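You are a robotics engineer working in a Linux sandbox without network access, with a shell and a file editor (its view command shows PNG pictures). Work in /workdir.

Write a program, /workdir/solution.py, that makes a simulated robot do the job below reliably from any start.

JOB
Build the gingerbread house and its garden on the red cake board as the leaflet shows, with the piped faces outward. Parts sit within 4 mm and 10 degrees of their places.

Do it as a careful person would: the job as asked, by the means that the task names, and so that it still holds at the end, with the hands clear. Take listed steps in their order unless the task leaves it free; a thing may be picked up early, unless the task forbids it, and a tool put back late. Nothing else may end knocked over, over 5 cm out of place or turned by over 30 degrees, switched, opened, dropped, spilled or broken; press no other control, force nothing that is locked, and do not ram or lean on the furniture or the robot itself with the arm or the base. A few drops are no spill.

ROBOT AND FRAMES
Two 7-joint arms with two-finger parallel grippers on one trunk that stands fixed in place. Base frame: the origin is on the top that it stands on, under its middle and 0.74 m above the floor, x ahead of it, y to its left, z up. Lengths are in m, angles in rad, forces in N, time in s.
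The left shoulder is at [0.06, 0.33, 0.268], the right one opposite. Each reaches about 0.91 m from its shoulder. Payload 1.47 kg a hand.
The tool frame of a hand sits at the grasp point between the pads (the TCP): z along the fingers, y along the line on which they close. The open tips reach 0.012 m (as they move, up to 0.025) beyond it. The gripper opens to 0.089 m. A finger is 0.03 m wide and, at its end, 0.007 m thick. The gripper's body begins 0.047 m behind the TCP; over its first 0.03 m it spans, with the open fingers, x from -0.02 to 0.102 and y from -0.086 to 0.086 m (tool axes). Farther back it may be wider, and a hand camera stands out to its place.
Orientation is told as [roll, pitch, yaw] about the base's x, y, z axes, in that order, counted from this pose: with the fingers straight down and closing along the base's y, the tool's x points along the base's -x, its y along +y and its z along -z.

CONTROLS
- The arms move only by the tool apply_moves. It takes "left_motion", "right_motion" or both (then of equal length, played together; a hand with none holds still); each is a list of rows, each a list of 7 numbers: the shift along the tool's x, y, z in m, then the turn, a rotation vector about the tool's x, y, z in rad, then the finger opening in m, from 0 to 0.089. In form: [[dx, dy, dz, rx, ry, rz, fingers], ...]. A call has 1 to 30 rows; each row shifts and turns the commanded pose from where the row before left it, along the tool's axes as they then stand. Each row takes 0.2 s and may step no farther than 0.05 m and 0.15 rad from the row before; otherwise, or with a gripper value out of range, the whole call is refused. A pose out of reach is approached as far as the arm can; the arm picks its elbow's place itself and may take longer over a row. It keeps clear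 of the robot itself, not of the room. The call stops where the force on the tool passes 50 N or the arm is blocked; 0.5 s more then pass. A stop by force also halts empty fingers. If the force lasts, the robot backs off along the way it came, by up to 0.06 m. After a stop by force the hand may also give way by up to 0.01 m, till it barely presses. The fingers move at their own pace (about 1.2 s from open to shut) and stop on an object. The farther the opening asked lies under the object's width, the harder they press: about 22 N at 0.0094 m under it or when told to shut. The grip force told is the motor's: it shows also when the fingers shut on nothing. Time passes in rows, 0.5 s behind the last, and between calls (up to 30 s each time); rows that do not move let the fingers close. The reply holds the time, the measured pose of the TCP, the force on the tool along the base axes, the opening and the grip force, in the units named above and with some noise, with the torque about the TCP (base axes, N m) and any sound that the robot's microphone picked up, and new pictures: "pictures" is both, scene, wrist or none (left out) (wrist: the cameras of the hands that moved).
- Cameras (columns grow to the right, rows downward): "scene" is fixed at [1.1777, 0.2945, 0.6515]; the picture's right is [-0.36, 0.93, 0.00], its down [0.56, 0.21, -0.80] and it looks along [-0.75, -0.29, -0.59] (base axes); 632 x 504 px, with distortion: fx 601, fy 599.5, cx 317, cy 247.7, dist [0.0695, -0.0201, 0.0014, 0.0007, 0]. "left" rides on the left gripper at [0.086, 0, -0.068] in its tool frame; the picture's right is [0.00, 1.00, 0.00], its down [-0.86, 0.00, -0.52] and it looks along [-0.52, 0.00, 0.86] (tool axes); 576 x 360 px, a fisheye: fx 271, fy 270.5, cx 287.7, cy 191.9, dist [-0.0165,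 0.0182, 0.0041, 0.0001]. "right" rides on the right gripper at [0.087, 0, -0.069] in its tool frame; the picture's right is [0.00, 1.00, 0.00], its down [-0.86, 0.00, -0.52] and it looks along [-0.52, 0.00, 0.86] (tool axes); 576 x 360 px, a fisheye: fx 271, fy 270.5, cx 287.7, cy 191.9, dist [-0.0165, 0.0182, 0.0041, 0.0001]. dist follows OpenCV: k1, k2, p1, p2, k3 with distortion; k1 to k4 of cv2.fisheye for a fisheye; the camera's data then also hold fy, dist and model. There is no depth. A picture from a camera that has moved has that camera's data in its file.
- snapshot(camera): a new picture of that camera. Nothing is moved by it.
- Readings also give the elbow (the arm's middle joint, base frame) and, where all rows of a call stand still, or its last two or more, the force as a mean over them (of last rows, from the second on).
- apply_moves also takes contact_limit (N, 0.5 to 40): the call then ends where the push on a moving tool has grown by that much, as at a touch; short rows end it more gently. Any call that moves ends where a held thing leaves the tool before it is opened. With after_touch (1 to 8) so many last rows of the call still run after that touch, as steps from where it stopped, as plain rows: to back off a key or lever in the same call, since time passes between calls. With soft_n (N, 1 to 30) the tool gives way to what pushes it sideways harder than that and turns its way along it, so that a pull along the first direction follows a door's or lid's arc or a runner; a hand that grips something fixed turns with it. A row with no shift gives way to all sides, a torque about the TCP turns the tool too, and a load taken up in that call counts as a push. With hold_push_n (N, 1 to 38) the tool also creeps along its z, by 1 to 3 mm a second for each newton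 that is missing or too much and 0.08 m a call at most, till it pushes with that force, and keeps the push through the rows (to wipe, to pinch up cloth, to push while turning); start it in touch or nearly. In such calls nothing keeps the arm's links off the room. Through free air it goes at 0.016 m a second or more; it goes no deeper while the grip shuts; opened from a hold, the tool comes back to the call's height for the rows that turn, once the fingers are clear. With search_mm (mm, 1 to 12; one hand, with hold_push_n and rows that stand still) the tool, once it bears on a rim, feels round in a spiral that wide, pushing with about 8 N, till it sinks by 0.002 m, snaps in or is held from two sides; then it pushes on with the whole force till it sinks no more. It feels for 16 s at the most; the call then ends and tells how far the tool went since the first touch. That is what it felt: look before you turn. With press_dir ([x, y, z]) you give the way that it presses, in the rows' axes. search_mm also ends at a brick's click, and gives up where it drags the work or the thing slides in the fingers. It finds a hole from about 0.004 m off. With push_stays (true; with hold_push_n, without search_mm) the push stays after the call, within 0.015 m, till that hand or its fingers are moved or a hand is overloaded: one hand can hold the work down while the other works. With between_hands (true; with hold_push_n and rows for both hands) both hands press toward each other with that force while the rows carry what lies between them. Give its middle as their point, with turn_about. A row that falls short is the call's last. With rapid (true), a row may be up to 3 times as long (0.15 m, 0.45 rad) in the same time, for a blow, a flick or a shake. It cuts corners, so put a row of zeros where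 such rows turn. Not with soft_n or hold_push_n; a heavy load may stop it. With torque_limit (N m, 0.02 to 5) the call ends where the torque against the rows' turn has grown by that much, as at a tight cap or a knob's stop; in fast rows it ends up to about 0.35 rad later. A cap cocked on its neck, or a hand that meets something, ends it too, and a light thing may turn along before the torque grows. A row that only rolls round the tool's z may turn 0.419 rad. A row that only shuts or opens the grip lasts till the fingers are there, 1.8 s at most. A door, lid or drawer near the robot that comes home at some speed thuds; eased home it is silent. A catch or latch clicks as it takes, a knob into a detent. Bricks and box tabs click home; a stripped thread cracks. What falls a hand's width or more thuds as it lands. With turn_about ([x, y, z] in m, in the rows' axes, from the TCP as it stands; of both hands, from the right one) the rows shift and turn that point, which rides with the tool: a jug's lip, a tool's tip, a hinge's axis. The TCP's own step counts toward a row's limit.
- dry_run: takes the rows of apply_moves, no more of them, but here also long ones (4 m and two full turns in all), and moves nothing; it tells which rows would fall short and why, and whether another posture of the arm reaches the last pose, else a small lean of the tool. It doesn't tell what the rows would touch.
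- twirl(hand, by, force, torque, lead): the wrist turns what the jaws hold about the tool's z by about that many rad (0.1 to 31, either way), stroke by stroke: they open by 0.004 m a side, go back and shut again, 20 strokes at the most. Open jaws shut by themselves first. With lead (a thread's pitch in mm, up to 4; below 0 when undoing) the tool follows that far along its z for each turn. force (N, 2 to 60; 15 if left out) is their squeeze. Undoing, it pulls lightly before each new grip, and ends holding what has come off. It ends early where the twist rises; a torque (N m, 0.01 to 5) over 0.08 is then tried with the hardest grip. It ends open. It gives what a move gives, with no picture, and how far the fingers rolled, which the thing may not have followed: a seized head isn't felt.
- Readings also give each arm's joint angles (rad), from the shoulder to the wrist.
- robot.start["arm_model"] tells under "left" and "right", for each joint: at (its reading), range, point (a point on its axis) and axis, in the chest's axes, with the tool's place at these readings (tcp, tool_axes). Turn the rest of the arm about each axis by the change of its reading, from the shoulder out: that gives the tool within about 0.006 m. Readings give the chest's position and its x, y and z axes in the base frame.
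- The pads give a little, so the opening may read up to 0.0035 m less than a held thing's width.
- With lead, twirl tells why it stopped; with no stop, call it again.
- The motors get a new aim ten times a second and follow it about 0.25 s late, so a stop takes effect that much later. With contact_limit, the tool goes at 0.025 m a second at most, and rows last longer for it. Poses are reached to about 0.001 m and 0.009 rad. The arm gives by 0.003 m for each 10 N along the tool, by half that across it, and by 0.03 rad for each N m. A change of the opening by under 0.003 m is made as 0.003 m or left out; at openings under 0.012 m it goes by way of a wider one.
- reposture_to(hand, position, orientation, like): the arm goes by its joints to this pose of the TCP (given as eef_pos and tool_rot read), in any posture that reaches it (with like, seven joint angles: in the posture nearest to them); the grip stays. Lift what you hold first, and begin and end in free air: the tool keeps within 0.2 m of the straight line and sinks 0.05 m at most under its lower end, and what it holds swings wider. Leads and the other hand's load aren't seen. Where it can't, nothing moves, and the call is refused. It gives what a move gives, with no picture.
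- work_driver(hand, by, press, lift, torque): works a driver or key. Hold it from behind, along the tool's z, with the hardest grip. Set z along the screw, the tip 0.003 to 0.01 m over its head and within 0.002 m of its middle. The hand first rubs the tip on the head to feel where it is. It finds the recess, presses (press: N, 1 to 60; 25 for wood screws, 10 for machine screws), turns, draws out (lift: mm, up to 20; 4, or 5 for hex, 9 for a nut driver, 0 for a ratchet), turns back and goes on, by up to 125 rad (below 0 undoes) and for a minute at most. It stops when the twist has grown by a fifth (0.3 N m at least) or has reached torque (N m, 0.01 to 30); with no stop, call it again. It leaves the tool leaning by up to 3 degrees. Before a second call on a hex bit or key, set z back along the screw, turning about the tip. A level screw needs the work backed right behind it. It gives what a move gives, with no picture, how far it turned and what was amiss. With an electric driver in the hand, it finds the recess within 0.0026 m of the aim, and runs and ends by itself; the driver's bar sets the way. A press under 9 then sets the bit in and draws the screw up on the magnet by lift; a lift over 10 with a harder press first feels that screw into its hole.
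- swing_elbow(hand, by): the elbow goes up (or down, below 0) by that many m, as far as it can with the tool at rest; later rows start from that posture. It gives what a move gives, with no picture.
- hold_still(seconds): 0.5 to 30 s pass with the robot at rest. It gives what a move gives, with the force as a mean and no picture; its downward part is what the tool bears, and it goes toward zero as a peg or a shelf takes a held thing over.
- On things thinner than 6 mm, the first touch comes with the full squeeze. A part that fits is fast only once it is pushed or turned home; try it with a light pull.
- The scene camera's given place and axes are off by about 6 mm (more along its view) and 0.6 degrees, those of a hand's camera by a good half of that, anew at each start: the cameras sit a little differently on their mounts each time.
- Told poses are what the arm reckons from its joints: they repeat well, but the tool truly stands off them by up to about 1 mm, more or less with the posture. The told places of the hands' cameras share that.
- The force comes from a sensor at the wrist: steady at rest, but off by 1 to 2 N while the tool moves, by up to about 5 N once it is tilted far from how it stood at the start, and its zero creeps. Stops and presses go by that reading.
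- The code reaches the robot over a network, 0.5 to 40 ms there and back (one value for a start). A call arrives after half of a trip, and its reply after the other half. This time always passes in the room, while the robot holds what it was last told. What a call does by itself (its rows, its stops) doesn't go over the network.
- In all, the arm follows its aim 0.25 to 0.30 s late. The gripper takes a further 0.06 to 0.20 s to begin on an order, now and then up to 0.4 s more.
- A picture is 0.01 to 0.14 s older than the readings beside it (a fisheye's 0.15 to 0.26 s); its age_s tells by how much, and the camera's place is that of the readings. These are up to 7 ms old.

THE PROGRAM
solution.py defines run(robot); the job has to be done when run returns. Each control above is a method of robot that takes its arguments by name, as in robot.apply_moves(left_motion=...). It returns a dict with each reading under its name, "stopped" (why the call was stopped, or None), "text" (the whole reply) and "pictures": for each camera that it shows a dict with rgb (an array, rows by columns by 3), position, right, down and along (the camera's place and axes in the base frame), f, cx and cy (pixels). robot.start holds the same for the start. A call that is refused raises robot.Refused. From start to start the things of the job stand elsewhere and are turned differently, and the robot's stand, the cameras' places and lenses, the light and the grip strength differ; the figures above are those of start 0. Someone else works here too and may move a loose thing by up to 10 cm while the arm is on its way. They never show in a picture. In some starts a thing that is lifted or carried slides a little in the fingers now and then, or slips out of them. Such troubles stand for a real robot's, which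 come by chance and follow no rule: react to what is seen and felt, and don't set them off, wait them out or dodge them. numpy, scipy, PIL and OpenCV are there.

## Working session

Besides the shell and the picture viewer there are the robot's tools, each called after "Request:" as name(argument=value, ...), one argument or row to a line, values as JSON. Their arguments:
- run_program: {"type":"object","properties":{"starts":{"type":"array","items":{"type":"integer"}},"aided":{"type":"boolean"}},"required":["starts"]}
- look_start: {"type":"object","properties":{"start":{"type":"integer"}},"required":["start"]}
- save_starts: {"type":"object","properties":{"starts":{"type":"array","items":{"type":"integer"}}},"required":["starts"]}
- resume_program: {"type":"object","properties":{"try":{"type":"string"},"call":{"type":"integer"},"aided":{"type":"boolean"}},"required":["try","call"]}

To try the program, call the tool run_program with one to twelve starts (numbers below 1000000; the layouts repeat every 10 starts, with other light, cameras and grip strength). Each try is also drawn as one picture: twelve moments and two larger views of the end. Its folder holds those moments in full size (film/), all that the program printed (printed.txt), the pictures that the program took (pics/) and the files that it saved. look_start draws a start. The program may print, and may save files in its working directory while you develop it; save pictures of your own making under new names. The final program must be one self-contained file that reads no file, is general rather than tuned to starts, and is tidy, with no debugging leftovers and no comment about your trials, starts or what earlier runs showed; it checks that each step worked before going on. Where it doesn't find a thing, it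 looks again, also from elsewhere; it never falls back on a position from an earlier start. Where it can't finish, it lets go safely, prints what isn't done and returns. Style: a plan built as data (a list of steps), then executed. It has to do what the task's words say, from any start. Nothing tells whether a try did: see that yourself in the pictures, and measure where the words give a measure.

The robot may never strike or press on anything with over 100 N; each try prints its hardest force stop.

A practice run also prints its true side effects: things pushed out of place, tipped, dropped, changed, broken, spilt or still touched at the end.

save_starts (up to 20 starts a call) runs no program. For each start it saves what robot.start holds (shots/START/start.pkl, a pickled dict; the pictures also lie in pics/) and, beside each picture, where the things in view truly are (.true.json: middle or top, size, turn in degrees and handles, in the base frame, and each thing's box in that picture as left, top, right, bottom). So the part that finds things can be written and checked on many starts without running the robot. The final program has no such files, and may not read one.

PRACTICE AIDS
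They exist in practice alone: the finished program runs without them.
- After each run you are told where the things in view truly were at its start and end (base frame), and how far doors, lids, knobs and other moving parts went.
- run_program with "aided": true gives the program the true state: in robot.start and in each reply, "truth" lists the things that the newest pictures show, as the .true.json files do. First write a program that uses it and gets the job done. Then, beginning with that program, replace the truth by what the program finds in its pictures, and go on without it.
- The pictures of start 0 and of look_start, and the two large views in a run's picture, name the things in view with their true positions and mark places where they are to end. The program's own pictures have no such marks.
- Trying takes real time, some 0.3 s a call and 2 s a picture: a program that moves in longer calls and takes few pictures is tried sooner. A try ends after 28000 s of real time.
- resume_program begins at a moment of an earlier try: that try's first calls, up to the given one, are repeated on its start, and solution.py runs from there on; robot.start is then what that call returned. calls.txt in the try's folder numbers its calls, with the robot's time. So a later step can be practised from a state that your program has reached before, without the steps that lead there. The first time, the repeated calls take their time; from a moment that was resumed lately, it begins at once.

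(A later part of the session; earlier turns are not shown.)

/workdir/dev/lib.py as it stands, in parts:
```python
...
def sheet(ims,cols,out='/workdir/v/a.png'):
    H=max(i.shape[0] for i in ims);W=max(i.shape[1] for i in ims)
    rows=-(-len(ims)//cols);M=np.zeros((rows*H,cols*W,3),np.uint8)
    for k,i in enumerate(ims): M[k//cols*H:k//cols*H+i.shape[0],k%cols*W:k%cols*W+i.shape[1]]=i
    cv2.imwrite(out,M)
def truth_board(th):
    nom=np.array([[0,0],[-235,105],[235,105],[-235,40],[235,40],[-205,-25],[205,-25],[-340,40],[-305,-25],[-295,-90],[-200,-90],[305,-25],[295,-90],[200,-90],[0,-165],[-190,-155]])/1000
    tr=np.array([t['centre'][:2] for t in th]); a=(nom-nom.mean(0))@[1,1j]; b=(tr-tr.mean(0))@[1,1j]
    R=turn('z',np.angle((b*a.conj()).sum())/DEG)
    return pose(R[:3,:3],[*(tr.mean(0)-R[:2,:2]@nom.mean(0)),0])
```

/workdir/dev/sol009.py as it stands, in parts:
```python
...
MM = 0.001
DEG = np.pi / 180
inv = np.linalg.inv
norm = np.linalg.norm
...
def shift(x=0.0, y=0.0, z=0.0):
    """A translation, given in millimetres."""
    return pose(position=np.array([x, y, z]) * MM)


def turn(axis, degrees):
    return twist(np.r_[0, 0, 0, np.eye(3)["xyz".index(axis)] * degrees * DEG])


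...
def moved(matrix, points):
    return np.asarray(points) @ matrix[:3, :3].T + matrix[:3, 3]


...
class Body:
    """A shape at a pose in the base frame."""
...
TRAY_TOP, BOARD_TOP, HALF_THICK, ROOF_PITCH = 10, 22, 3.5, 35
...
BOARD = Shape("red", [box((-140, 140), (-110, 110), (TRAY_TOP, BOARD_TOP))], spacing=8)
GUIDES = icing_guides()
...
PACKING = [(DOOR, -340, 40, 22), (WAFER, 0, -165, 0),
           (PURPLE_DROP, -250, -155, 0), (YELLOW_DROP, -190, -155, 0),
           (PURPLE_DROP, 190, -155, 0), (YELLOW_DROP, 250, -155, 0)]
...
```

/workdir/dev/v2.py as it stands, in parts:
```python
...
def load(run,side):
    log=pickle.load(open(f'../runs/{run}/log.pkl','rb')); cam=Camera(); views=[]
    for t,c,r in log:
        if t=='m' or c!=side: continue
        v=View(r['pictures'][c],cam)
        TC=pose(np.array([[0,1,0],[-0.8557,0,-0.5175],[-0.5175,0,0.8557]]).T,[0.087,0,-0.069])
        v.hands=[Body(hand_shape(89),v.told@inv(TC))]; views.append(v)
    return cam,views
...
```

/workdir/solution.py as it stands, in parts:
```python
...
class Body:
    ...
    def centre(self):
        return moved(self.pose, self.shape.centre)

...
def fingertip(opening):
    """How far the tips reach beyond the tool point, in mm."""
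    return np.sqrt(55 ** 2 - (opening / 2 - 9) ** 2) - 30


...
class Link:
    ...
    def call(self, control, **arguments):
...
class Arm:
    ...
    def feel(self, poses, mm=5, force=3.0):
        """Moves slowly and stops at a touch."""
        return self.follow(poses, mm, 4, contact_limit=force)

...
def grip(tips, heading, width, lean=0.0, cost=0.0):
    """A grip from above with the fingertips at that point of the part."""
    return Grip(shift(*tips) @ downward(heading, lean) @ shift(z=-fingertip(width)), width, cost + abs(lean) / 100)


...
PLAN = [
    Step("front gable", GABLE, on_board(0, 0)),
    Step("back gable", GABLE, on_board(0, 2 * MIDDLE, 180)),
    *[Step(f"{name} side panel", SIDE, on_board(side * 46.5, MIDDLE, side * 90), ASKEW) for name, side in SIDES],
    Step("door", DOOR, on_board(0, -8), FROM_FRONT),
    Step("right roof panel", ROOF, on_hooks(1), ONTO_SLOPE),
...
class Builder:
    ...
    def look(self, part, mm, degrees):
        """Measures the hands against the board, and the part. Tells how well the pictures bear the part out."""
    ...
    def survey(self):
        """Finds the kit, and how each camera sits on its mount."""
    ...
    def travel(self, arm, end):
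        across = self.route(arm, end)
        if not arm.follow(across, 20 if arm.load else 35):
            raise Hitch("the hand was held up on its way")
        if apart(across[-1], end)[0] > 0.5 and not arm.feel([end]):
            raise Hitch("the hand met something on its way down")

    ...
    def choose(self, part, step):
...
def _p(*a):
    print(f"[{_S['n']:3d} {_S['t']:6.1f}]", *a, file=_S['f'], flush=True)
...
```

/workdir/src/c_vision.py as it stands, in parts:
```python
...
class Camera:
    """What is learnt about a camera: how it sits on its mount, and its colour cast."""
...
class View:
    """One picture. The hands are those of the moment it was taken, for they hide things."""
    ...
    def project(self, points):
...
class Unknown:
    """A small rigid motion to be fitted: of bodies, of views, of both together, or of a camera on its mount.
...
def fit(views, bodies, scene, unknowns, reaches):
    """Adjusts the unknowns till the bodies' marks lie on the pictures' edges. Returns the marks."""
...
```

View /workdir/v/a.png

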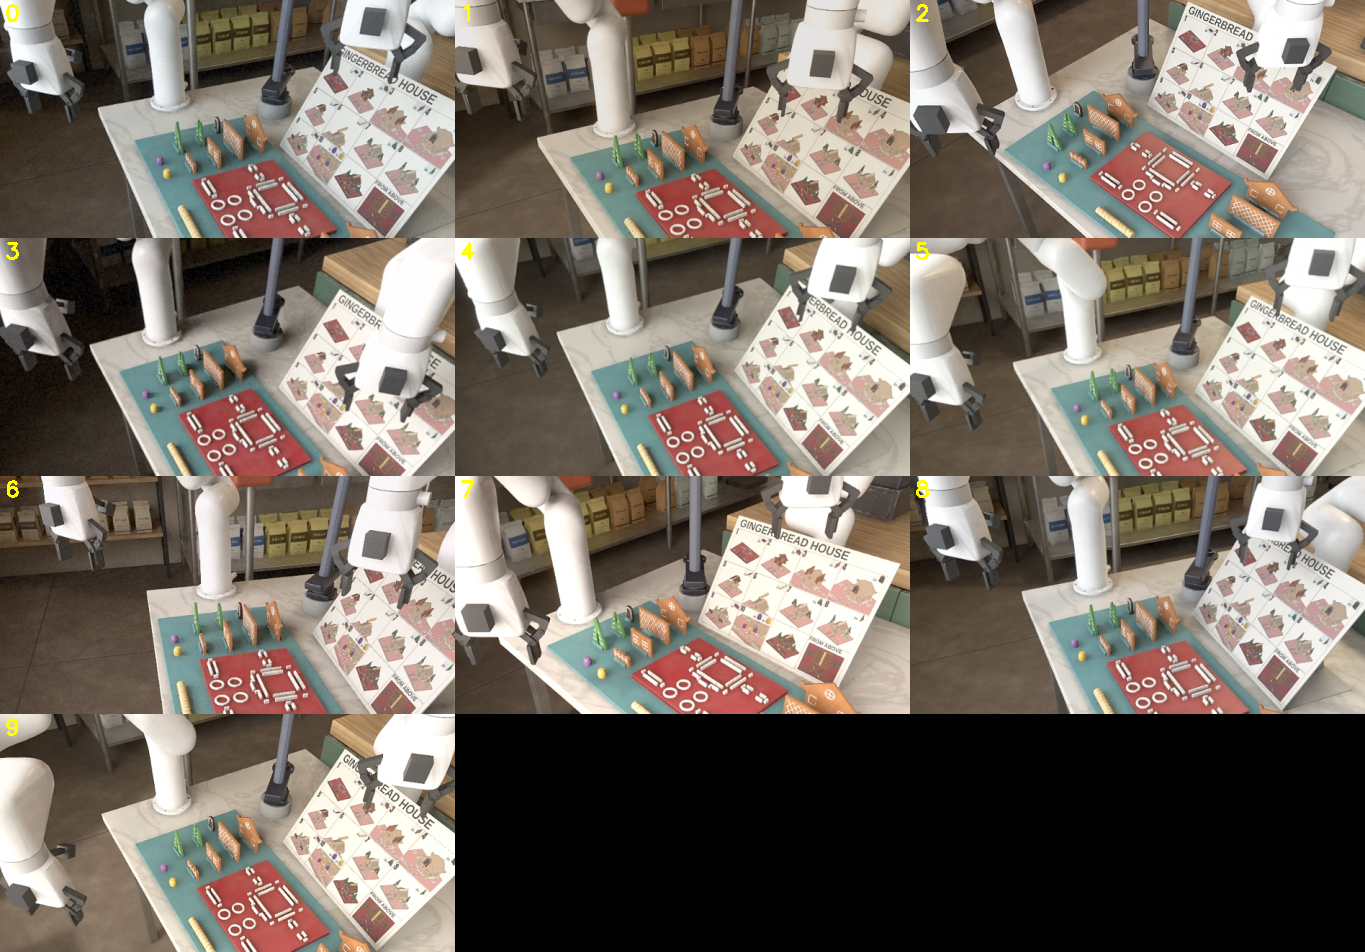

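```bash
cd /workdir && ls runs/011_start0/film; cat dev/lib.py dev/crop.py; python - <<'E'
import pickle, numpy as np, cv2
s, log = pickle.load(open('runs/011_start0/log.pkl','rb'))
for i in (69,70,72,75): print(log[i][2]['left_elbow'], log[i][2]['left_joint angles'])
print(s['arm_model']['left'])
import glob
fs=sorted(glob.glob('runs/011_start0/film/*'))
im=log[71][2]['pictures']['scene']['rgb'][...,::-1]
cv2.imwrite('v/a.png',cv2.resize(im[:300,250:],None,fx=2,fy=2))
E
```

```text
00_0s.png
01_30s.png
02_64s.png
03_77s.png
04_101s.png
05_128s.png
06_161s.png
07_191s.png
08_233s.png
09_292s.png
10_337s.png
11_404s.png
import glob,pickle,json,time,sys,os
os.environ['OMP_NUM_THREADS']='1';os.environ['OPENBLAS_NUM_THREADS']='1'
for f in sorted(glob.glob('/workdir/src/[a-y]_*.py')): exec(compile(open(f).read(),f,'exec'))
np.set_printoptions(precision=2,suppress=True,linewidth=170)
def six(M): return np.r_[M[:3,3]/MM,rotvec(M)/DEG].round(2)
def draw(view,found,sc=2,crop=None):
    im=cv2.resize(np.clip(view.raw*view.camera.gains,0,255).astype(np.uint8)[...,::-1],None,fx=sc,fy=sc,interpolation=cv2.INTER_CUBIC)
    for m in found:
        if m.view is not view: continue
        px=view.project(m.points); ms=m.misses()
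        for p,q,s,e in zip(px,m.found,m.strength,ms):
            a=tuple(((p+.5)*sc-.5).round().astype(int).tolist());b=tuple(((q+.5)*sc-.5).round().astype(int).tolist())
            c=(0,255,0) if s>.2 and abs(e)<1.3 else (255,0,255) if s>.2 else (255,120,0)
            cv2.circle(im,a,1,c,-1)
            if s>.2: cv2.line(im,a,b,c)
    if crop is not None: im=im[crop[1]*sc:crop[3]*sc,crop[0]*sc:crop[2]*sc]
    return im[::-1,::-1].copy() if view.fisheye else im
def sheet(ims,cols,out='/workdir/v/a.png'):
    H=max(i.shape[0] for i in ims);W=max(i.shape[1] for i in ims)
    rows=-(-len(ims)//cols);M=np.zeros((rows*H,cols*W,3),np.uint8)
    for k,i in enumerate(ims): M[k//cols*H:k//cols*H+i.shape[0],k%cols*W:k%cols*W+i.shape[1]]=i
    cv2.imwrite(out,M)
def truth_board(th):
    nom=np.array([[0,0],[-235,105],[235,105],[-235,40],[235,40],[-205,-25],[205,-25],[-340,40],[-305,-25],[-295,-90],[-200,-90],[305,-25],[295,-90],[200,-90],[0,-165],[-190,-155]])/1000
    tr=np.array([t['centre'][:2] for t in th]); a=(nom-nom.mean(0))@[1,1j]; b=(tr-tr.mean(0))@[1,1j]
    R=turn('z',np.angle((b*a.conj()).sum())/DEG)
    return pose(R[:3,:3],[*(tr.mean(0)-R[:2,:2]@nom.mean(0)),0])
from lib import *
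# crop.py cols  run:u,v,z:half_mm:67l,67s ...   (crops round a board-frame point)
ims=[]; N=int(os.environ.get('N',400)); out='/workdir/v/a.png'
if os.path.exists(out): os.remove(out)
for arg in sys.argv[2:]:
  run,pt,half,names=arg.split(':'); k=int(run.split('start')[1])%10
  B=truth_board(json.load(open(f'/workdir/shots/{k}/pics/000_scene.true.json'))['things'])
  P=moved(B,np.array(eval(pt))*MM); log=pickle.load(open(f'/workdir/runs/{run}/log.pkl','rb'))[1]
  for n in names.split(','):
    p=log[int(n[:-1])-1][2]['pictures'][{'l':'left','r':'right','s':'scene'}[n[-1]]]; v=View(p,Camera())
    c=v.project(P); h=float(half)*MM*p['f']/norm(P-v.pose[:3,3]); s=N/2/h*(-1 if v.fisheye else 1)
    im=cv2.warpAffine(p['rgb'][...,::-1].copy(),np.array([[s,0,N/2-s*c[0]],[0,s,N/2-s*c[1]]]),(N,N),flags=cv2.INTER_CUBIC)
    cv2.putText(im,run+' '+n,(4,14),0,0.5,(0,255,255),1); ims.append(im)
sheet(ims,int(sys.argv[1]),out)
[0.295, 0.366, 0.4469] [-0.312, 0.796, 0.812, 1.456, -0.602, 1.152, -1.77]
[0.3041, 0.367, 0.4349] [-0.298, 0.843, 0.777, 1.478, -0.634, 1.086, -1.749]
[0.3119, 0.3669, 0.4219] [-0.284, 0.892, 0.742, 1.497, -0.667, 1.021, -1.742]
[0.312, 0.3661, 0.422] [-0.283, 0.892, 0.742, 1.494, -0.665, 1.023, -1.737]
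{'at': [1.35734, -0.77789, -0.76044, 2.17643, -0.50527, 1.58319, -2.38656], 'range': [[-3.05433, 3.05433], [-2.02458, 2.05949], [-3.05433, 3.05433], [-0.05236, 3.15905], [-3.05433, 3.05433], [-1.65806, 3.10669], [-3.05433, 3.05433]], 'point': [[0.06, 0.33, 0.0], [0.06, 0.33, 0.0], [0.0164, 0.531, 0.2088], [0.0575, 0.5121, 0.2355], [0.3321, 0.3054, 0.3076], [0.3321, 0.3054, 0.3076], [0.3875, 0.2533, 0.2106]], 'axis': [[0.0, 0.0, -1.0], [0.9773, 0.2119, 0.0], [0.1487, -0.6858, -0.7124], [0.6041, 0.6334, -0.4837], [-0.7283, 0.6851, -0.0125], [0.6852, 0.7284, 0.0004], [-0.0003, -0.0002, 1.0]], 'slides': [False, False, False, False, False, False, False], 'tcp': [0.3875, 0.2534, 0.0608], 'tool_axes': [[-1.0, -0.0002, -0.0003], [-0.0002, 1.0, 0.0002], [0.0003, 0.0002, -1.0]]}
```

View /workdir/v/a.png

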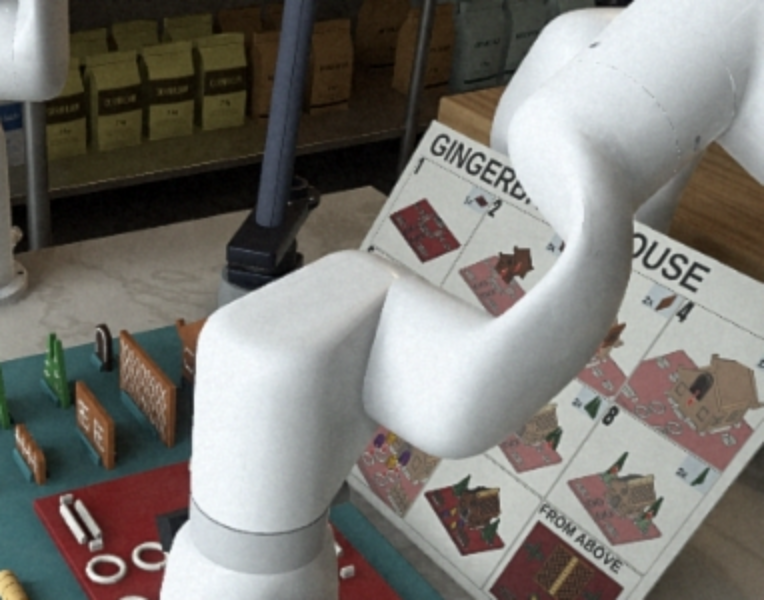

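```bash
cd /workdir/dev && cat > e5.py <<'E'
from lib import *
ims=[]
for k in (0,2,7,9):
    B=truth_board(json.load(open(f'/workdir/shots/{k}/pics/000_scene.true.json'))['things'])
    s=pickle.load(open(f'/workdir/shots/{k}/start.pkl','rb')); v=View(s['pictures']['scene'],Camera())
    im=s['pictures']['scene']['rgb'][...,::-1].copy()
    P=v.project(moved(B,np.array([(-280,165,0),(300,165,0),(300,300,290),(-280,300,290)])*MM))
    cv2.polylines(im,[P.round().astype(np.int32)],True,(0,255,0)); ims.append(im[:340,200:])
sheet(ims,2)
for run in sorted(glob.glob('/workdir/runs/0[01]*/log.pkl')):
    k=int(run.split('start')[1].split('/')[0])%10
    if run.split('/')[-2]<'009': continue
    B=truth_board(json.load(open(f'/workdir/shots/{k}/pics/000_scene.true.json'))['things'])
    s,log=pickle.load(open(run,'rb')); free=[];hit=[]; ex=[]
    for c,a,r in log:
        if not isinstance(r,dict) or 'left_elbow' not in r: continue
        S=moved(inv(B),[0.06,0.33,0.268]);E=moved(inv(B),r['left_elbow'])
        pts=S+np.linspace(0,1,50)[:,None]*(E-S)
        d=norm(pts[:,1:]-(0.3,0.29),axis=1).min()/MM
        (hit if 'left upper arm leant' in r['text'] else free).append(round(d))
        ex.append(r['right_elbow'])
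    ex=np.array(ex)
    print(run[14:24],S.round(3),'free',sorted(free)[:8],'hit',sorted(hit)[-4:], 'right elbow', ex[ex[:,0].argmin()], ex[ex[:,1].argmin()])
E
python e5.py
```

```text
009_start0 [-0.12  0.45  0.27] free [107, 109, 109, 110, 110, 110, 111, 113] hit [] right elbow [ 0.01 -0.32  0.56] [ 0.16 -0.51  0.49]
009_start1 [-0.05  0.46  0.27] free [113, 113, 117, 121, 121, 122, 122, 125] hit [] right elbow [-0.02 -0.39  0.55] [ 0.15 -0.48  0.51]
009_start2 [-0.02  0.47  0.27] free [113, 113, 116, 119, 119, 123, 123, 123] hit [] right elbow [-0.03 -0.41  0.54] [ 0.15 -0.48  0.51]
009_start3 [-0.05  0.47  0.27] free [129, 129, 132, 137, 137, 145, 146, 146] hit [] right elbow [-0.02 -0.39  0.55] [ 0.15 -0.49  0.5 ]
010_start0 [-0.12  0.45  0.27] free [103, 103, 107, 107, 110, 112, 112, 115] hit [] right elbow [-0.01 -0.41  0.55] [ 0.16 -0.51  0.49]
010_start3 [-0.05  0.47  0.27] free [130, 130, 138, 138, 150, 150, 150, 150] hit [] right elbow [-0.02 -0.4   0.55] [ 0.15 -0.49  0.5 ]
010_start5 [-0.1   0.45  0.27] free [98, 98, 103, 103, 103, 104, 106, 111] hit [] right elbow [ 0.02 -0.35  0.56] [ 0.25 -0.43  0.47]
010_start7 [-0.03  0.45  0.27] free [121, 121, 130, 130, 136, 136, 136, 136] hit [] right elbow [-0.08 -0.39  0.52] [ 0.24 -0.49  0.44]
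011_start0 [-0.12  0.45  0.27] free [75, 75, 75, 75, 75, 75, 75, 75] hit [97, 97, 97, 102] right elbow [ 0.07 -0.32  0.57] [ 0.16 -0.51  0.49]
011_start2 [-0.02  0.47  0.27] free [91, 91, 91, 91, 92, 92, 92, 92] hit [] right elbow [ 0.02 -0.32  0.56] [ 0.15 -0.48  0.51]
011_start5 [-0.1   0.45  0.27] free [78, 78, 78, 78, 78, 78, 78, 78] hit [93, 93, 100, 107] right elbow [ 0.02 -0.25  0.55] [ 0.25 -0.43  0.47]
```

View /workdir/v/a.png

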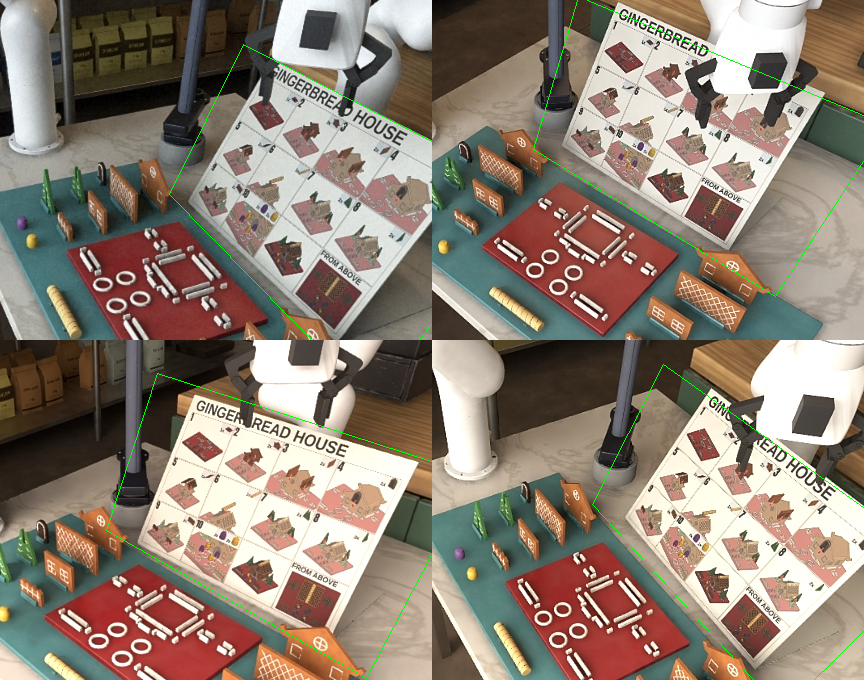

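```bash
cd /workdir/dev && cat > e5.py <<'E'
from lib import *
from scipy.optimize import least_squares
C={0:{(-1,1):(472,62),(-1,0):(388,216),(1,0):(534,337)},2:{(-1,1):(385,2),(-1,0):(330,148),(1,0):(499,249),(1,1):(592,91)},
7:{(-1,1):(394,56),(-1,0):(342,208),(1,0):(536,286),(1,1):(618,121)},9:{(-1,1):(475,53),(-1,0):(389,203),(1,0):(523,326)}}
V={}
for k in C:
    B=truth_board(json.load(open(f'/workdir/shots/{k}/pics/000_scene.true.json'))['things'])
    s=pickle.load(open(f'/workdir/shots/{k}/start.pkl','rb')); v=View(s['pictures']['scene'],Camera())
    bs=[Body(BOARD,B),Body(GUIDES,B)]+[Body(sh,B@shift(x,y,TRAY_TOP)) for sh,x,y,_ in PACKING]
    fit([v],bs,bs,[Unknown(None,6,.6,camera=v.camera)],(16,12,6,3)); V[k]=(v,B)
def res(p,ks):
    u,v0,z0,W,L,t=p
    return np.r_[np.concatenate([V[k][0].project(moved(V[k][1],np.array([u+a*W/2,v0+b*L*np.cos(t*DEG),z0+b*L*np.sin(t*DEG)])*MM))-px for k in ks for (a,b),px in C[k].items()]),z0/10]
for ks in ([0,2,7,9],[2],[7]):
    r=least_squares(res,[0,190,0,400,300,60],args=(ks,)); p=r.x; print(p, np.abs(r.fun).max(), 'top',p[1]+p[4]*np.cos(p[5]*DEG),p[2]+p[4]*np.sin(p[5]*DEG))
E
python e5.py
```

```text
[ 20.7  170.97  21.12 387.37 293.45  64.  ] 21.648994579718476 top 299.61340389397617 284.8731131912107
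[ -8.29 201.78  -0.   414.54 301.77  58.69] 2.9138061106023088 top 358.57852229022905 257.82899894525974
[ -9.28 215.45  -0.   422.56 290.6   66.11] 12.347830584252648 top 333.15854144696186 265.6968926867536
```

```bash
cd /workdir/dev && cat >> e5.py <<'E'
print()
def P(p,a,b): return moved(shift(p[0],p[1])@turn('z',p[2]),np.array([a*210,b*297*np.cos(p[3]*DEG),b*297*np.sin(p[3]*DEG)+2])*MM)
for k in C:
    r=least_squares(lambda p:np.concatenate([V[k][0].project(moved(V[k][1],P(p,a,b)))-px for (a,b),px in C[k].items()]),[0,200,0,60]);p=r.x
    print(k,p,np.abs(r.fun).max().round(1),'base',six(V[k][1]@shift(p[0],p[1])@turn('z',p[2])),'board',six(V[k][1]), 'shoulder in leaflet frame',moved(inv(V[k][1]@shift(p[0],p[1])@turn('z',p[2])),[.06,.33,.268])/MM)
E
python e5.py | tail -4
```

```text
0 [ -3.08 175.42   2.35  58.41] 13.3 base [332.49 217.18   0.     0.     0.    46.88] board [457.7   94.28   0.     0.     0.    44.53] shoulder in leaflet frame [-103.92  276.01  268.  ]
2 [-10.92 204.85  -1.82  60.11] 2.2 base [256.87 159.21   0.     0.     0.    45.25] board [414.29  27.66   0.     0.     0.    47.06] shoulder in leaflet frame [-17.31 260.05 268.  ]
7 [ -7.57 207.37   6.96  55.61] 6.3 base [244.15 169.69   0.     0.     0.    50.  ] board [391.21  23.29   0.     0.     0.    43.04] shoulder in leaflet frame [  4.42 244.11 268.  ]
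9 [ 28.36 178.93   1.06  56.09] 18.1 base [320.49 192.31   0.     0.     0.    45.61] board [425.81  44.91   0.     0.     0.    44.55] shoulder in leaflet frame [-83.82 282.47 268.  ]
```

```bash
cd /workdir/dev && cat > e5.py <<'E'
from lib import *
for run in sorted(glob.glob('/workdir/runs/011*/log.pkl')):
    s,log=pickle.load(open(run,'rb')); D={}
    for c,a,r in log:
        if not isinstance(r,dict) or 'left_elbow' not in r or c=='dry_run': continue
        q=np.round(r['left_joint angles'][:3],1)
        if q[1]>0.55: D[tuple(q.tolist())]=D.get(tuple(q.tolist()),'') or ('HIT' if 'left upper arm leant' in r['text'] else '')
    print(run[14:24],' '.join(f'{k}{v}' for k,v in sorted(D.items())))
E
python e5.py; grep -h "swing\|repos" ../runs/01[01]_start0/log.txt | cut -c1-120 | head
```

```text
011_start0 (-0.5, 0.6, 0.8) (-0.4, 0.6, 0.8) (-0.4, 0.7, 0.7) (-0.3, 0.8, 0.8)HIT (-0.3, 0.9, 0.7)HIT (-0.2, 0.8, 0.5) (-0.2, 0.9, 0.5) (-0.1, 0.7, 0.2) (0.1, 0.7, 0.1)
011_start2 (0.1, 0.6, 0.3) (0.1, 0.6, 0.4) (0.1, 0.7, 0.3) (0.2, 0.6, 0.1) (0.2, 0.7, 0.1) (0.3, 0.6, -0.2) (0.4, 0.7, -0.2) (1.0, 0.6, 0.4)
011_start5 (-0.4, 0.6, 0.7) (-0.3, 0.7, 0.7) (-0.3, 0.8, 0.8)HIT (-0.2, 0.8, 0.8)HIT (-0.2, 0.9, 0.7)HIT (-0.1, 0.7, 0.2) (-0.1, 0.8, 0.5) (-0.1, 0.9, 0.5) (-0.0, 0.7, 0.2) (0.2, 0.7, 0.1)
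[  3   10.1]       repos l 0  [290.1  51.4 299.6] q [-0.   0.3 -0.   1.4  0.   1.4  0.8] F [ 0.1 -0.4 -0.2] w 88.8 0.0  
[  6   20.2]       repos r 0  [-200.  -214.7  279.9] q [ 0.3 -0.2  0.   2.1  0.   1.2  1.7] F [ 0.1 -0.1 -0.3] w 88.8 0.
[ 27   68.8]       repos r 0  [-200.2 -215.7  150. ] q [ 0.1 -0.   0.2  2.3  0.   0.9  1.7] F [-0.1 -0.1 -0.4] w 69.9 0.
[122  284.9]       repos l 0  [290.8  50.9 169.2] q [-0.   0.4 -0.   1.7  0.   1.   0.9] F [ 0.4  0.1 -0.4] w 69.9 0.1  
[139  317.4]       repos l 0  [289.9  49.1 169.6] q [ 0.   0.4 -0.   1.7  0.   1.1  0.9] F [ 0.5 -0.1 -0.7] w 70.4 0.1  
[  3   10.0]       repos l 0  [290.9  51.  299.5] q [-0.   0.3 -0.   1.4  0.   1.4  0.8] F [ 0.1 -0.4 -0.1] w 88.8 0.0  
[  6   20.3]       repos r 0  [-200.  -215.6  280.3] q [ 0.2 -0.2  0.1  2.1  0.   1.2  1.7] F [ 0.  -0.4 -0. ] w 88.8 0.
[ 27   68.7]       repos r 0  [-199.8 -214.3  149.7] q [ 0.2 -0.   0.1  2.3  0.   0.9  1.7] F [-0.1 -0.2 -0.4] w 69.9 0.
```

```bash
cd /workdir && cat > dev/exp2.py <<'E'

def _run(robot):
    b = Builder(robot); b.survey()
    step = next(s for s in PLAN if s.name == 'right side panel')
    part = max((p for p in b.parts if p.shape is step.shape), key=lambda p: p.centre[1])
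    move = b.choose(part, step); arm = move.arm
    depth = fingertip(move.grip.width) - moved(inv(move.pick), part.shape.corners)[:, 2].min() / MM
    above = move.pick @ shift(z=-depth - 14)
    arm.opening = move.grip.width + 16
    b.travel(arm, part.pose @ above)
    _p('agree', b.look(part, (3, 2, 0.2), (1, 0.2, 2)))
    arm.feel([part.pose @ above, part.pose @ move.pick])
    def go(asks, wig=0, **k):
        t=b.link.readings['time_s']
        r = b.link.call('apply_moves', **{arm.side + '_motion': [[0, 0, wig * (-1) ** i, 0, 0, 0, a * MM] for i, a in enumerate(asks)]}, **k)
        return f"{arm.width:.1f}/{r[arm.side + '_grip_force']}({r['time_s']-t:.1f})"
    V = {'23>4': [[23], [4]], '12.5>4': [[12.5], [4]], '40>4': [[40], [4]], 'ramp1': [[15], list(range(14, 3, -1))], 'ramp3': [[17], [13.6, 10.4, 7.2, 4]],
         '8>4': [[15], [8], [4]], '9>4': [[15], [9], [4]], '7>3.5': [[15], [7], [3.5]], '10.5>4': [[15], [10.5], [4]], '7.6>2.5': [[15], [7.6], [2.5]], '9>5.5': [[15], [9], [5.5]], 'wig': [[15], [4] * 6]}
    out = {k: [] for k in V}
    for rep in range(6):
        for k, seq in V.items():
            res = [go(a, 0.0003 * (k == 'wig' and len(a) > 1)) for a in seq]
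            out[k].append('>'.join([x.split('(')[0] for x in res[1:-1]] + res[-1:]) + '>' + go(seq[-1][-1:]).split('/')[1].split('(')[0])
    open('res.txt', 'w').write('\n'.join(k + ': ' + ' '.join(v) for k, v in out.items()) + '\n')
    go([20])
E
cat src/*.py dev/exp2.py > solution.py; grep -A8 "TEST front right drop" runs/011_start0/log.txt | cut -c1-150
```

```text
[ 91  175.2] TEST front right drop
[ 92  175.2]   move left [   0.     6.5   35.4  119.3 -119.3   15.7] [0. 0. 0. 0. 0. 0.]
[ 93  178.8]       apply l 13  [ 250.2 -142.4   94.8] q [-0.2  0.8  0.5  1.4 -0.3  0.8 -0.4] F [ 0.1 -0.4  0.1] w 36.1 0.1  
[ 94  180.4]       apply l 5 c3 [ 250.1 -142.6   70.2] q [-0.2  0.9  0.5  1.4 -0.3  0.7 -0.4] F [ 0.2 -0.2  0. ] w 36.1 0.0  
[ 95  181.2]    fit 0.2 s [-0.1  0.7 -0.4] [-0.3 -0.1 -0.4] [0.2 0.2 0. ] [ 0.2  0.2  0.  -0.1 -0.  -0.1] | white:0.86/349,0.92/507,0.96/399 yello:0.9
[ 95  181.2] agree 0.9622641509433962
[ 96  183.3]       apply l 7 c3 [ 249.3 -149.3   46.7] q [-0.2  0.9  0.5  1.4 -0.4  0.7 -0.4] F [ 0.3 -0.6  0.2] w 36.1 0.0  
[ 97  184.9]       apply l 3  [ 249.3 -149.3   46.8] q [-0.2  0.9  0.5  1.4 -0.4  0.7 -0.4] F [ 0.2 -0.6  0.1] w 18.9 0.0  
[ 98  186.5]       apply l 3  [ 249.3 -149.3   46.7] q [-0.2  0.9  0.5  1.4 -0.4  0.7 -0.4] F [ 0.2 -0.6 -0.2] w 28.1 0.1  
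```

Request:
run_program(
  starts=[5,2],
  aided=true,
)

```text
start 5: the program ran to its end; ended at 356 s after 285 calls; force stops 0; side effects: none; picture: runs/012_start5/film.png
truly, at the start (base frame, m): red cake board middle [0.444, 0.07, 0.02], turned 43.0 degrees; gingerbread gable middle [0.201, -0.014, 0.058], turned 43.0 degrees; gingerbread gable middle [0.544, 0.307, 0.058], turned 43.0 degrees; gingerbread roof panel middle [0.245, -0.061, 0.043], turned 43.0 degrees; gingerbread roof panel middle [0.588, 0.26, 0.043], turned 43.0 degrees; gingerbread side panel middle [0.311, -0.088, 0.036], turned 43.0 degrees; gingerbread side panel middle [0.611, 0.192, 0.036], turned 43.0 degrees; chocolate door middle [0.168, -0.133, 0.033], turned 43.0 degrees; forked tree biscuit middle [0.238, -0.157, 0.043], turned 43.0 degrees; pointed tree biscuit middle [0.29, -0.197, 0.052], turned 43.0 degrees; gingerbread fence middle [0.359, -0.132, 0.026], turned 43.0 degrees; forked tree biscuit middle [0.684, 0.26, 0.043], turned 43.0 degrees; pointed tree biscuit middle [0.721, 0.206, 0.052], turned 43.0 degrees; gingerbread fence middle [0.651, 0.141, 0.026], turned 43.0 degrees; wafer roll middle [0.557, -0.05, 0.019], turned -47.0 degrees; yellow fruit drop middle [0.411, -0.173, 0.021], turned 43.0 degrees
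truly, at the end (base frame, m): red cake board middle [0.444, 0.07, 0.02], turned 43.0 degrees; gingerbread gable middle [0.201, -0.014, 0.058], turned 43.0 degrees; gingerbread gable middle [0.544, 0.307, 0.058], turned 43.0 degrees; gingerbread roof panel middle [0.245, -0.061, 0.043], turned 43.0 degrees; gingerbread roof panel middle [0.588, 0.26, 0.043], turned 43.0 degrees; gingerbread side panel middle [0.311, -0.088, 0.036], turned 43.0 degrees; gingerbread side panel middle [0.613, 0.193, 0.036], turned 43.0 degrees; chocolate door middle [0.168, -0.133, 0.033], turned 43.0 degrees; forked tree biscuit middle [0.238, -0.157, 0.043], turned 43.0 degrees; pointed tree biscuit middle [0.29, -0.197, 0.052], turned 43.0 degrees; gingerbread fence middle [0.359, -0.132, 0.026], turned 43.0 degrees; forked tree biscuit middle [0.684, 0.26, 0.043], turned 43.0 degrees; pointed tree biscuit middle [0.721, 0.206, 0.052], turned 43.0 degrees; gingerbread fence middle [0.651, 0.141, 0.026], turned 43.0 degrees; wafer roll middle [0.557, -0.05, 0.019], turned -47.0 degrees; yellow fruit drop middle [0.411, -0.173, 0.021], turned 43.0 degrees
real 364 cpu 8

start 2: the program ran to its end; ended at 355 s after 286 calls; force stops 0; side effects: none; picture: runs/012_start2/film.png
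truly, at the start (base frame, m): red cake board middle [0.414, 0.028, 0.02], turned 47.0 degrees; gingerbread gable middle [0.177, -0.073, 0.058], turned 47.0 degrees; gingerbread gable middle [0.498, 0.271, 0.058], turned 47.0 degrees; gingerbread roof panel middle [0.225, -0.117, 0.043], turned 47.0 degrees; gingerbread roof panel middle [0.545, 0.227, 0.043], turned 47.0 degrees; gingerbread side panel middle [0.293, -0.139, 0.036], turned 47.0 degrees; gingerbread side panel middle [0.572, 0.161, 0.036], turned 47.0 degrees; chocolate door middle [0.154, -0.194, 0.033], turned 47.0 degrees; forked tree biscuit middle [0.225, -0.213, 0.043], turned 47.0 degrees; pointed tree biscuit middle [0.279, -0.25, 0.052], turned 47.0 degrees; gingerbread fence middle [0.344, -0.18, 0.026], turned 47.0 degrees; forked tree biscuit middle [0.64, 0.234, 0.043], turned 47.0 degrees; pointed tree biscuit middle [0.681, 0.182, 0.052], turned 47.0 degrees; gingerbread fence middle [0.617, 0.113, 0.026], turned 47.0 degrees; wafer roll middle [0.535, -0.085, 0.019], turned -43.0 degrees; yellow fruit drop middle [0.398, -0.217, 0.021], turned 47.0 degrees
truly, at the end (base frame, m): red cake board middle [0.414, 0.028, 0.02], turned 47.0 degrees; gingerbread gable middle [0.177, -0.073, 0.058], turned 47.0 degrees; gingerbread gable middle [0.498, 0.271, 0.058], turned 47.0 degrees; gingerbread roof panel middle [0.225, -0.117, 0.043], turned 47.0 degrees; gingerbread roof panel middle [0.545, 0.227, 0.043], turned 47.0 degrees; gingerbread side panel middle [0.293, -0.139, 0.036], turned 47.0 degrees; gingerbread side panel middle [0.571, 0.161, 0.036], turned 47.0 degrees; chocolate door middle [0.154, -0.194, 0.033], turned 47.0 degrees; forked tree biscuit middle [0.225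, -0.213, 0.043], turned 47.0 degrees; pointed tree biscuit middle [0.279, -0.25, 0.052], turned 47.0 degrees; gingerbread fence middle [0.344, -0.18, 0.026], turned 47.0 degrees; forked tree biscuit middle [0.64, 0.234, 0.043], turned 47.0 degrees; pointed tree biscuit middle [0.681, 0.182, 0.052], turned 47.0 degrees; gingerbread fence middle [0.617, 0.113, 0.026], turned 47.0 degrees; wafer roll middle [0.535, -0.085, 0.019], turned -43.0 degrees; yellow fruit drop middle [0.398, -0.217, 0.021], turned 47.0 degrees
real 357 cpu 8
```

```bash
cd /workdir && cat runs/012*/res.txt
```

```text
23>4: 5.9/23.0(1.1)>23.0 5.5/5.0(1.1)>5.3 5.5/5.3(1.2)>5.3 5.5/4.9(1.1)>4.9 5.5/5.2(1.1)>4.7 5.5/4.7(1.2)>4.9
12.5>4: 5.9/5.4(1.1)>5.1 5.5/5.0(0.9)>4.8 5.5/5.3(0.9)>5.0 5.5/5.0(1.3)>4.7 5.5/5.0(0.9)>4.2 5.5/4.8(0.9)>4.8
40>4: 5.9/5.1(1.3)>5.6 5.5/5.2(1.3)>5.0 5.5/4.8(1.3)>5.1 5.5/4.9(1.4)>4.8 5.5/5.2(1.3)>4.9 5.5/4.8(1.4)>5.0
ramp1: 5.9/5.2(3.3)>5.3 5.1/27.0(3.5)>27.1 5.1/26.7(3.3)>26.8 5.5/7.6(3.3)>7.4 5.5/6.9(3.1)>7.5 5.5/6.6(3.3)>6.7
ramp3: 5.9/5.3(1.3)>5.0 5.5/5.2(1.6)>5.4 5.5/4.7(1.5)>5.2 5.5/5.5(1.5)>4.6 5.5/4.7(1.8)>5.0 9.7/0.0(1.8)>26.2
8>4: 8.2/0.1>5.9/5.6(1.2)>4.9 8.2/0.1>5.5/5.3(1.2)>4.6 8.2/0.0>5.5/5.5(1.3)>5.2 8.2/0.1>5.5/7.6(1.2)>6.9 8.2/0.1>5.5/4.8(1.2)>4.8 8.2/0.1>5.5/7.1(1.2)>7.5
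9>4: 8.2/0.1>5.9/4.8(1.3)>4.2 8.2/0.0>5.5/5.8(1.2)>5.9 8.2/0.1>5.5/4.9(1.3)>5.2 8.2/0.0>5.5/5.0(1.2)>4.3 8.2/0.0>5.5/7.9(1.4)>7.7 8.2/0.0>5.5/5.1(1.3)>5.2
7>3.5: 8.2/0.1>5.5/26.3(1.6)>26.6 8.2/0.0>5.1/27.1(1.5)>26.8 8.2/0.0>5.1/26.5(1.5)>27.0 8.2/0.0>5.5/7.1(1.1)>7.8 8.2/0.1>5.1/26.2(1.7)>26.2 8.2/0.2>5.1/26.6(1.6)>26.7
10.5>4: 10.9/0.0>5.5/5.3(1.1)>5.2 10.9/0.0>5.5/5.1(0.9)>5.1 10.9/0.1>5.5/5.2(0.9)>5.4 10.9/0.0>5.5/5.1(0.9)>5.0 10.9/0.0>5.5/4.5(1.2)>4.9 10.9/0.0>5.5/4.4(0.9)>5.2
7.6>2.5: 8.2/0.1>5.5/11.8(1.3)>11.9 8.2/0.2>5.5/12.1(1.4)>11.1 8.2/0.1>5.5/11.6(1.3)>11.4 8.2/0.0>5.5/10.8(1.8)>11.3 8.2/0.1>5.1/26.1(1.4)>26.6 8.2/0.0>5.1/26.6(1.3)>26.9
9>5.5: 8.2/0.1>5.9/0.0(1.2)>0.0 8.2/0.0>5.9/0.1(1.2)>0.1 8.2/0.0>5.9/0.0(1.3)>0.1 8.2/0.1>5.9/0.1(1.3)>0.0 8.2/0.1>5.9/0.1(1.2)>0.0 8.2/0.1>5.9/0.1(1.2)>0.1
wig: 5.5/4.4(2.2)>4.4 5.5/4.8(2.1)>4.6 5.5/4.0(1.9)>4.1 5.5/4.4(2.2)>4.4 5.5/5.2(1.9)>5.8 5.5/4.2(2.1)>4.4
23>4: 6.7/7.5(1.1)>7.6 6.5/5.5(1.1)>5.5 6.5/5.2(1.1)>5.3 6.5/5.5(1.2)>5.4 6.5/5.7(1.1)>5.7 6.5/5.0(1.1)>5.0
12.5>4: 6.5/24.1(1.1)>23.4 6.5/5.4(1.0)>5.1 6.5/5.9(1.1)>5.6 6.5/5.5(1.1)>5.5 6.5/5.4(1.0)>5.1 6.5/5.3(0.9)>5.6
40>4: 6.0/25.9(1.9)>26.0 6.5/5.9(1.5)>5.3 6.5/4.9(1.4)>5.5 6.5/5.6(1.3)>5.3 6.5/5.3(1.3)>6.2 6.5/5.8(1.5)>5.5
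ramp1: 6.0/23.0(3.3)>26.9 6.0/25.8(3.7)>25.8 6.0/25.4(3.7)>25.8 6.5/6.0(3.3)>6.5 6.5/6.7(3.3)>6.1 6.5/4.9(3.3)>5.9
ramp3: 6.5/5.1(1.7)>5.1 6.5/6.1(1.5)>5.8 6.5/6.1(1.8)>5.7 6.5/5.8(1.3)>5.6 6.5/5.5(1.5)>5.1 6.5/5.2(1.7)>5.8
8>4: 7.9/0.1>6.5/5.3(1.3)>4.9 7.9/0.1>6.5/5.4(1.2)>5.6 7.9/0.0>6.0/7.7(1.3)>7.2 7.9/0.0>6.5/5.3(1.2)>5.0 7.9/0.0>6.5/4.9(1.2)>4.7 7.9/0.0>6.0/6.9(1.2)>7.2
9>4: 7.9/0.1>6.5/5.5(1.2)>5.2 7.9/0.0>6.5/4.8(1.2)>5.4 7.9/0.0>6.0/25.7(1.2)>25.9 7.9/0.0>6.5/6.0(1.3)>6.6 7.9/0.1>6.0/18.4(1.3)>27.1 7.9/0.1>6.0/26.3(1.2)>25.9
7>3.5: 7.9/0.0>6.0/26.1(1.6)>26.6 7.9/0.1>6.0/25.6(1.1)>25.8 7.9/0.0>6.0/25.4(1.3)>26.1 7.9/0.1>6.0/25.4(1.4)>26.1 7.9/0.1>6.0/25.9(1.5)>26.4 7.9/0.0>6.0/23.9(1.3)>24.1
10.5>4: 10.8/0.0>6.5/5.5(0.9)>5.6 10.8/0.1>6.5/5.3(1.0)>5.8 10.8/0.0>6.5/5.5(1.1)>5.4 10.8/0.1>6.5/5.6(1.3)>5.4 10.8/0.1>6.5/5.5(0.9)>5.9 10.8/0.1>6.5/5.5(1.1)>5.1
7.6>2.5: 7.9/0.0>6.0/24.5(1.1)>27.6 7.9/0.0>6.0/12.2(1.1)>11.5 7.9/0.0>6.0/11.9(1.4)>12.6 7.9/0.1>6.0/22.7(1.1)>26.8 7.9/0.1>6.0/25.2(1.3)>27.4 7.9/0.0>6.0/20.5(1.3)>27.5
9>5.5: 7.9/0.0>6.5/0.7(1.2)>0.7 7.9/0.0>6.5/1.1(1.2)>1.4 7.9/0.0>6.5/0.2(1.3)>1.0 7.9/0.1>6.5/0.7(1.2)>0.3 7.9/0.1>6.5/2.9(1.2)>2.9 7.9/0.0>6.5/0.7(1.2)>1.4
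wig: 6.0/25.7(2.4)>25.7 6.0/26.4(1.9)>25.6 6.0/26.0(2.3)>26.1 6.0/25.9(2.3)>25.5 6.0/25.0(2.2)>25.9 6.0/25.4(1.9)>25.4
```

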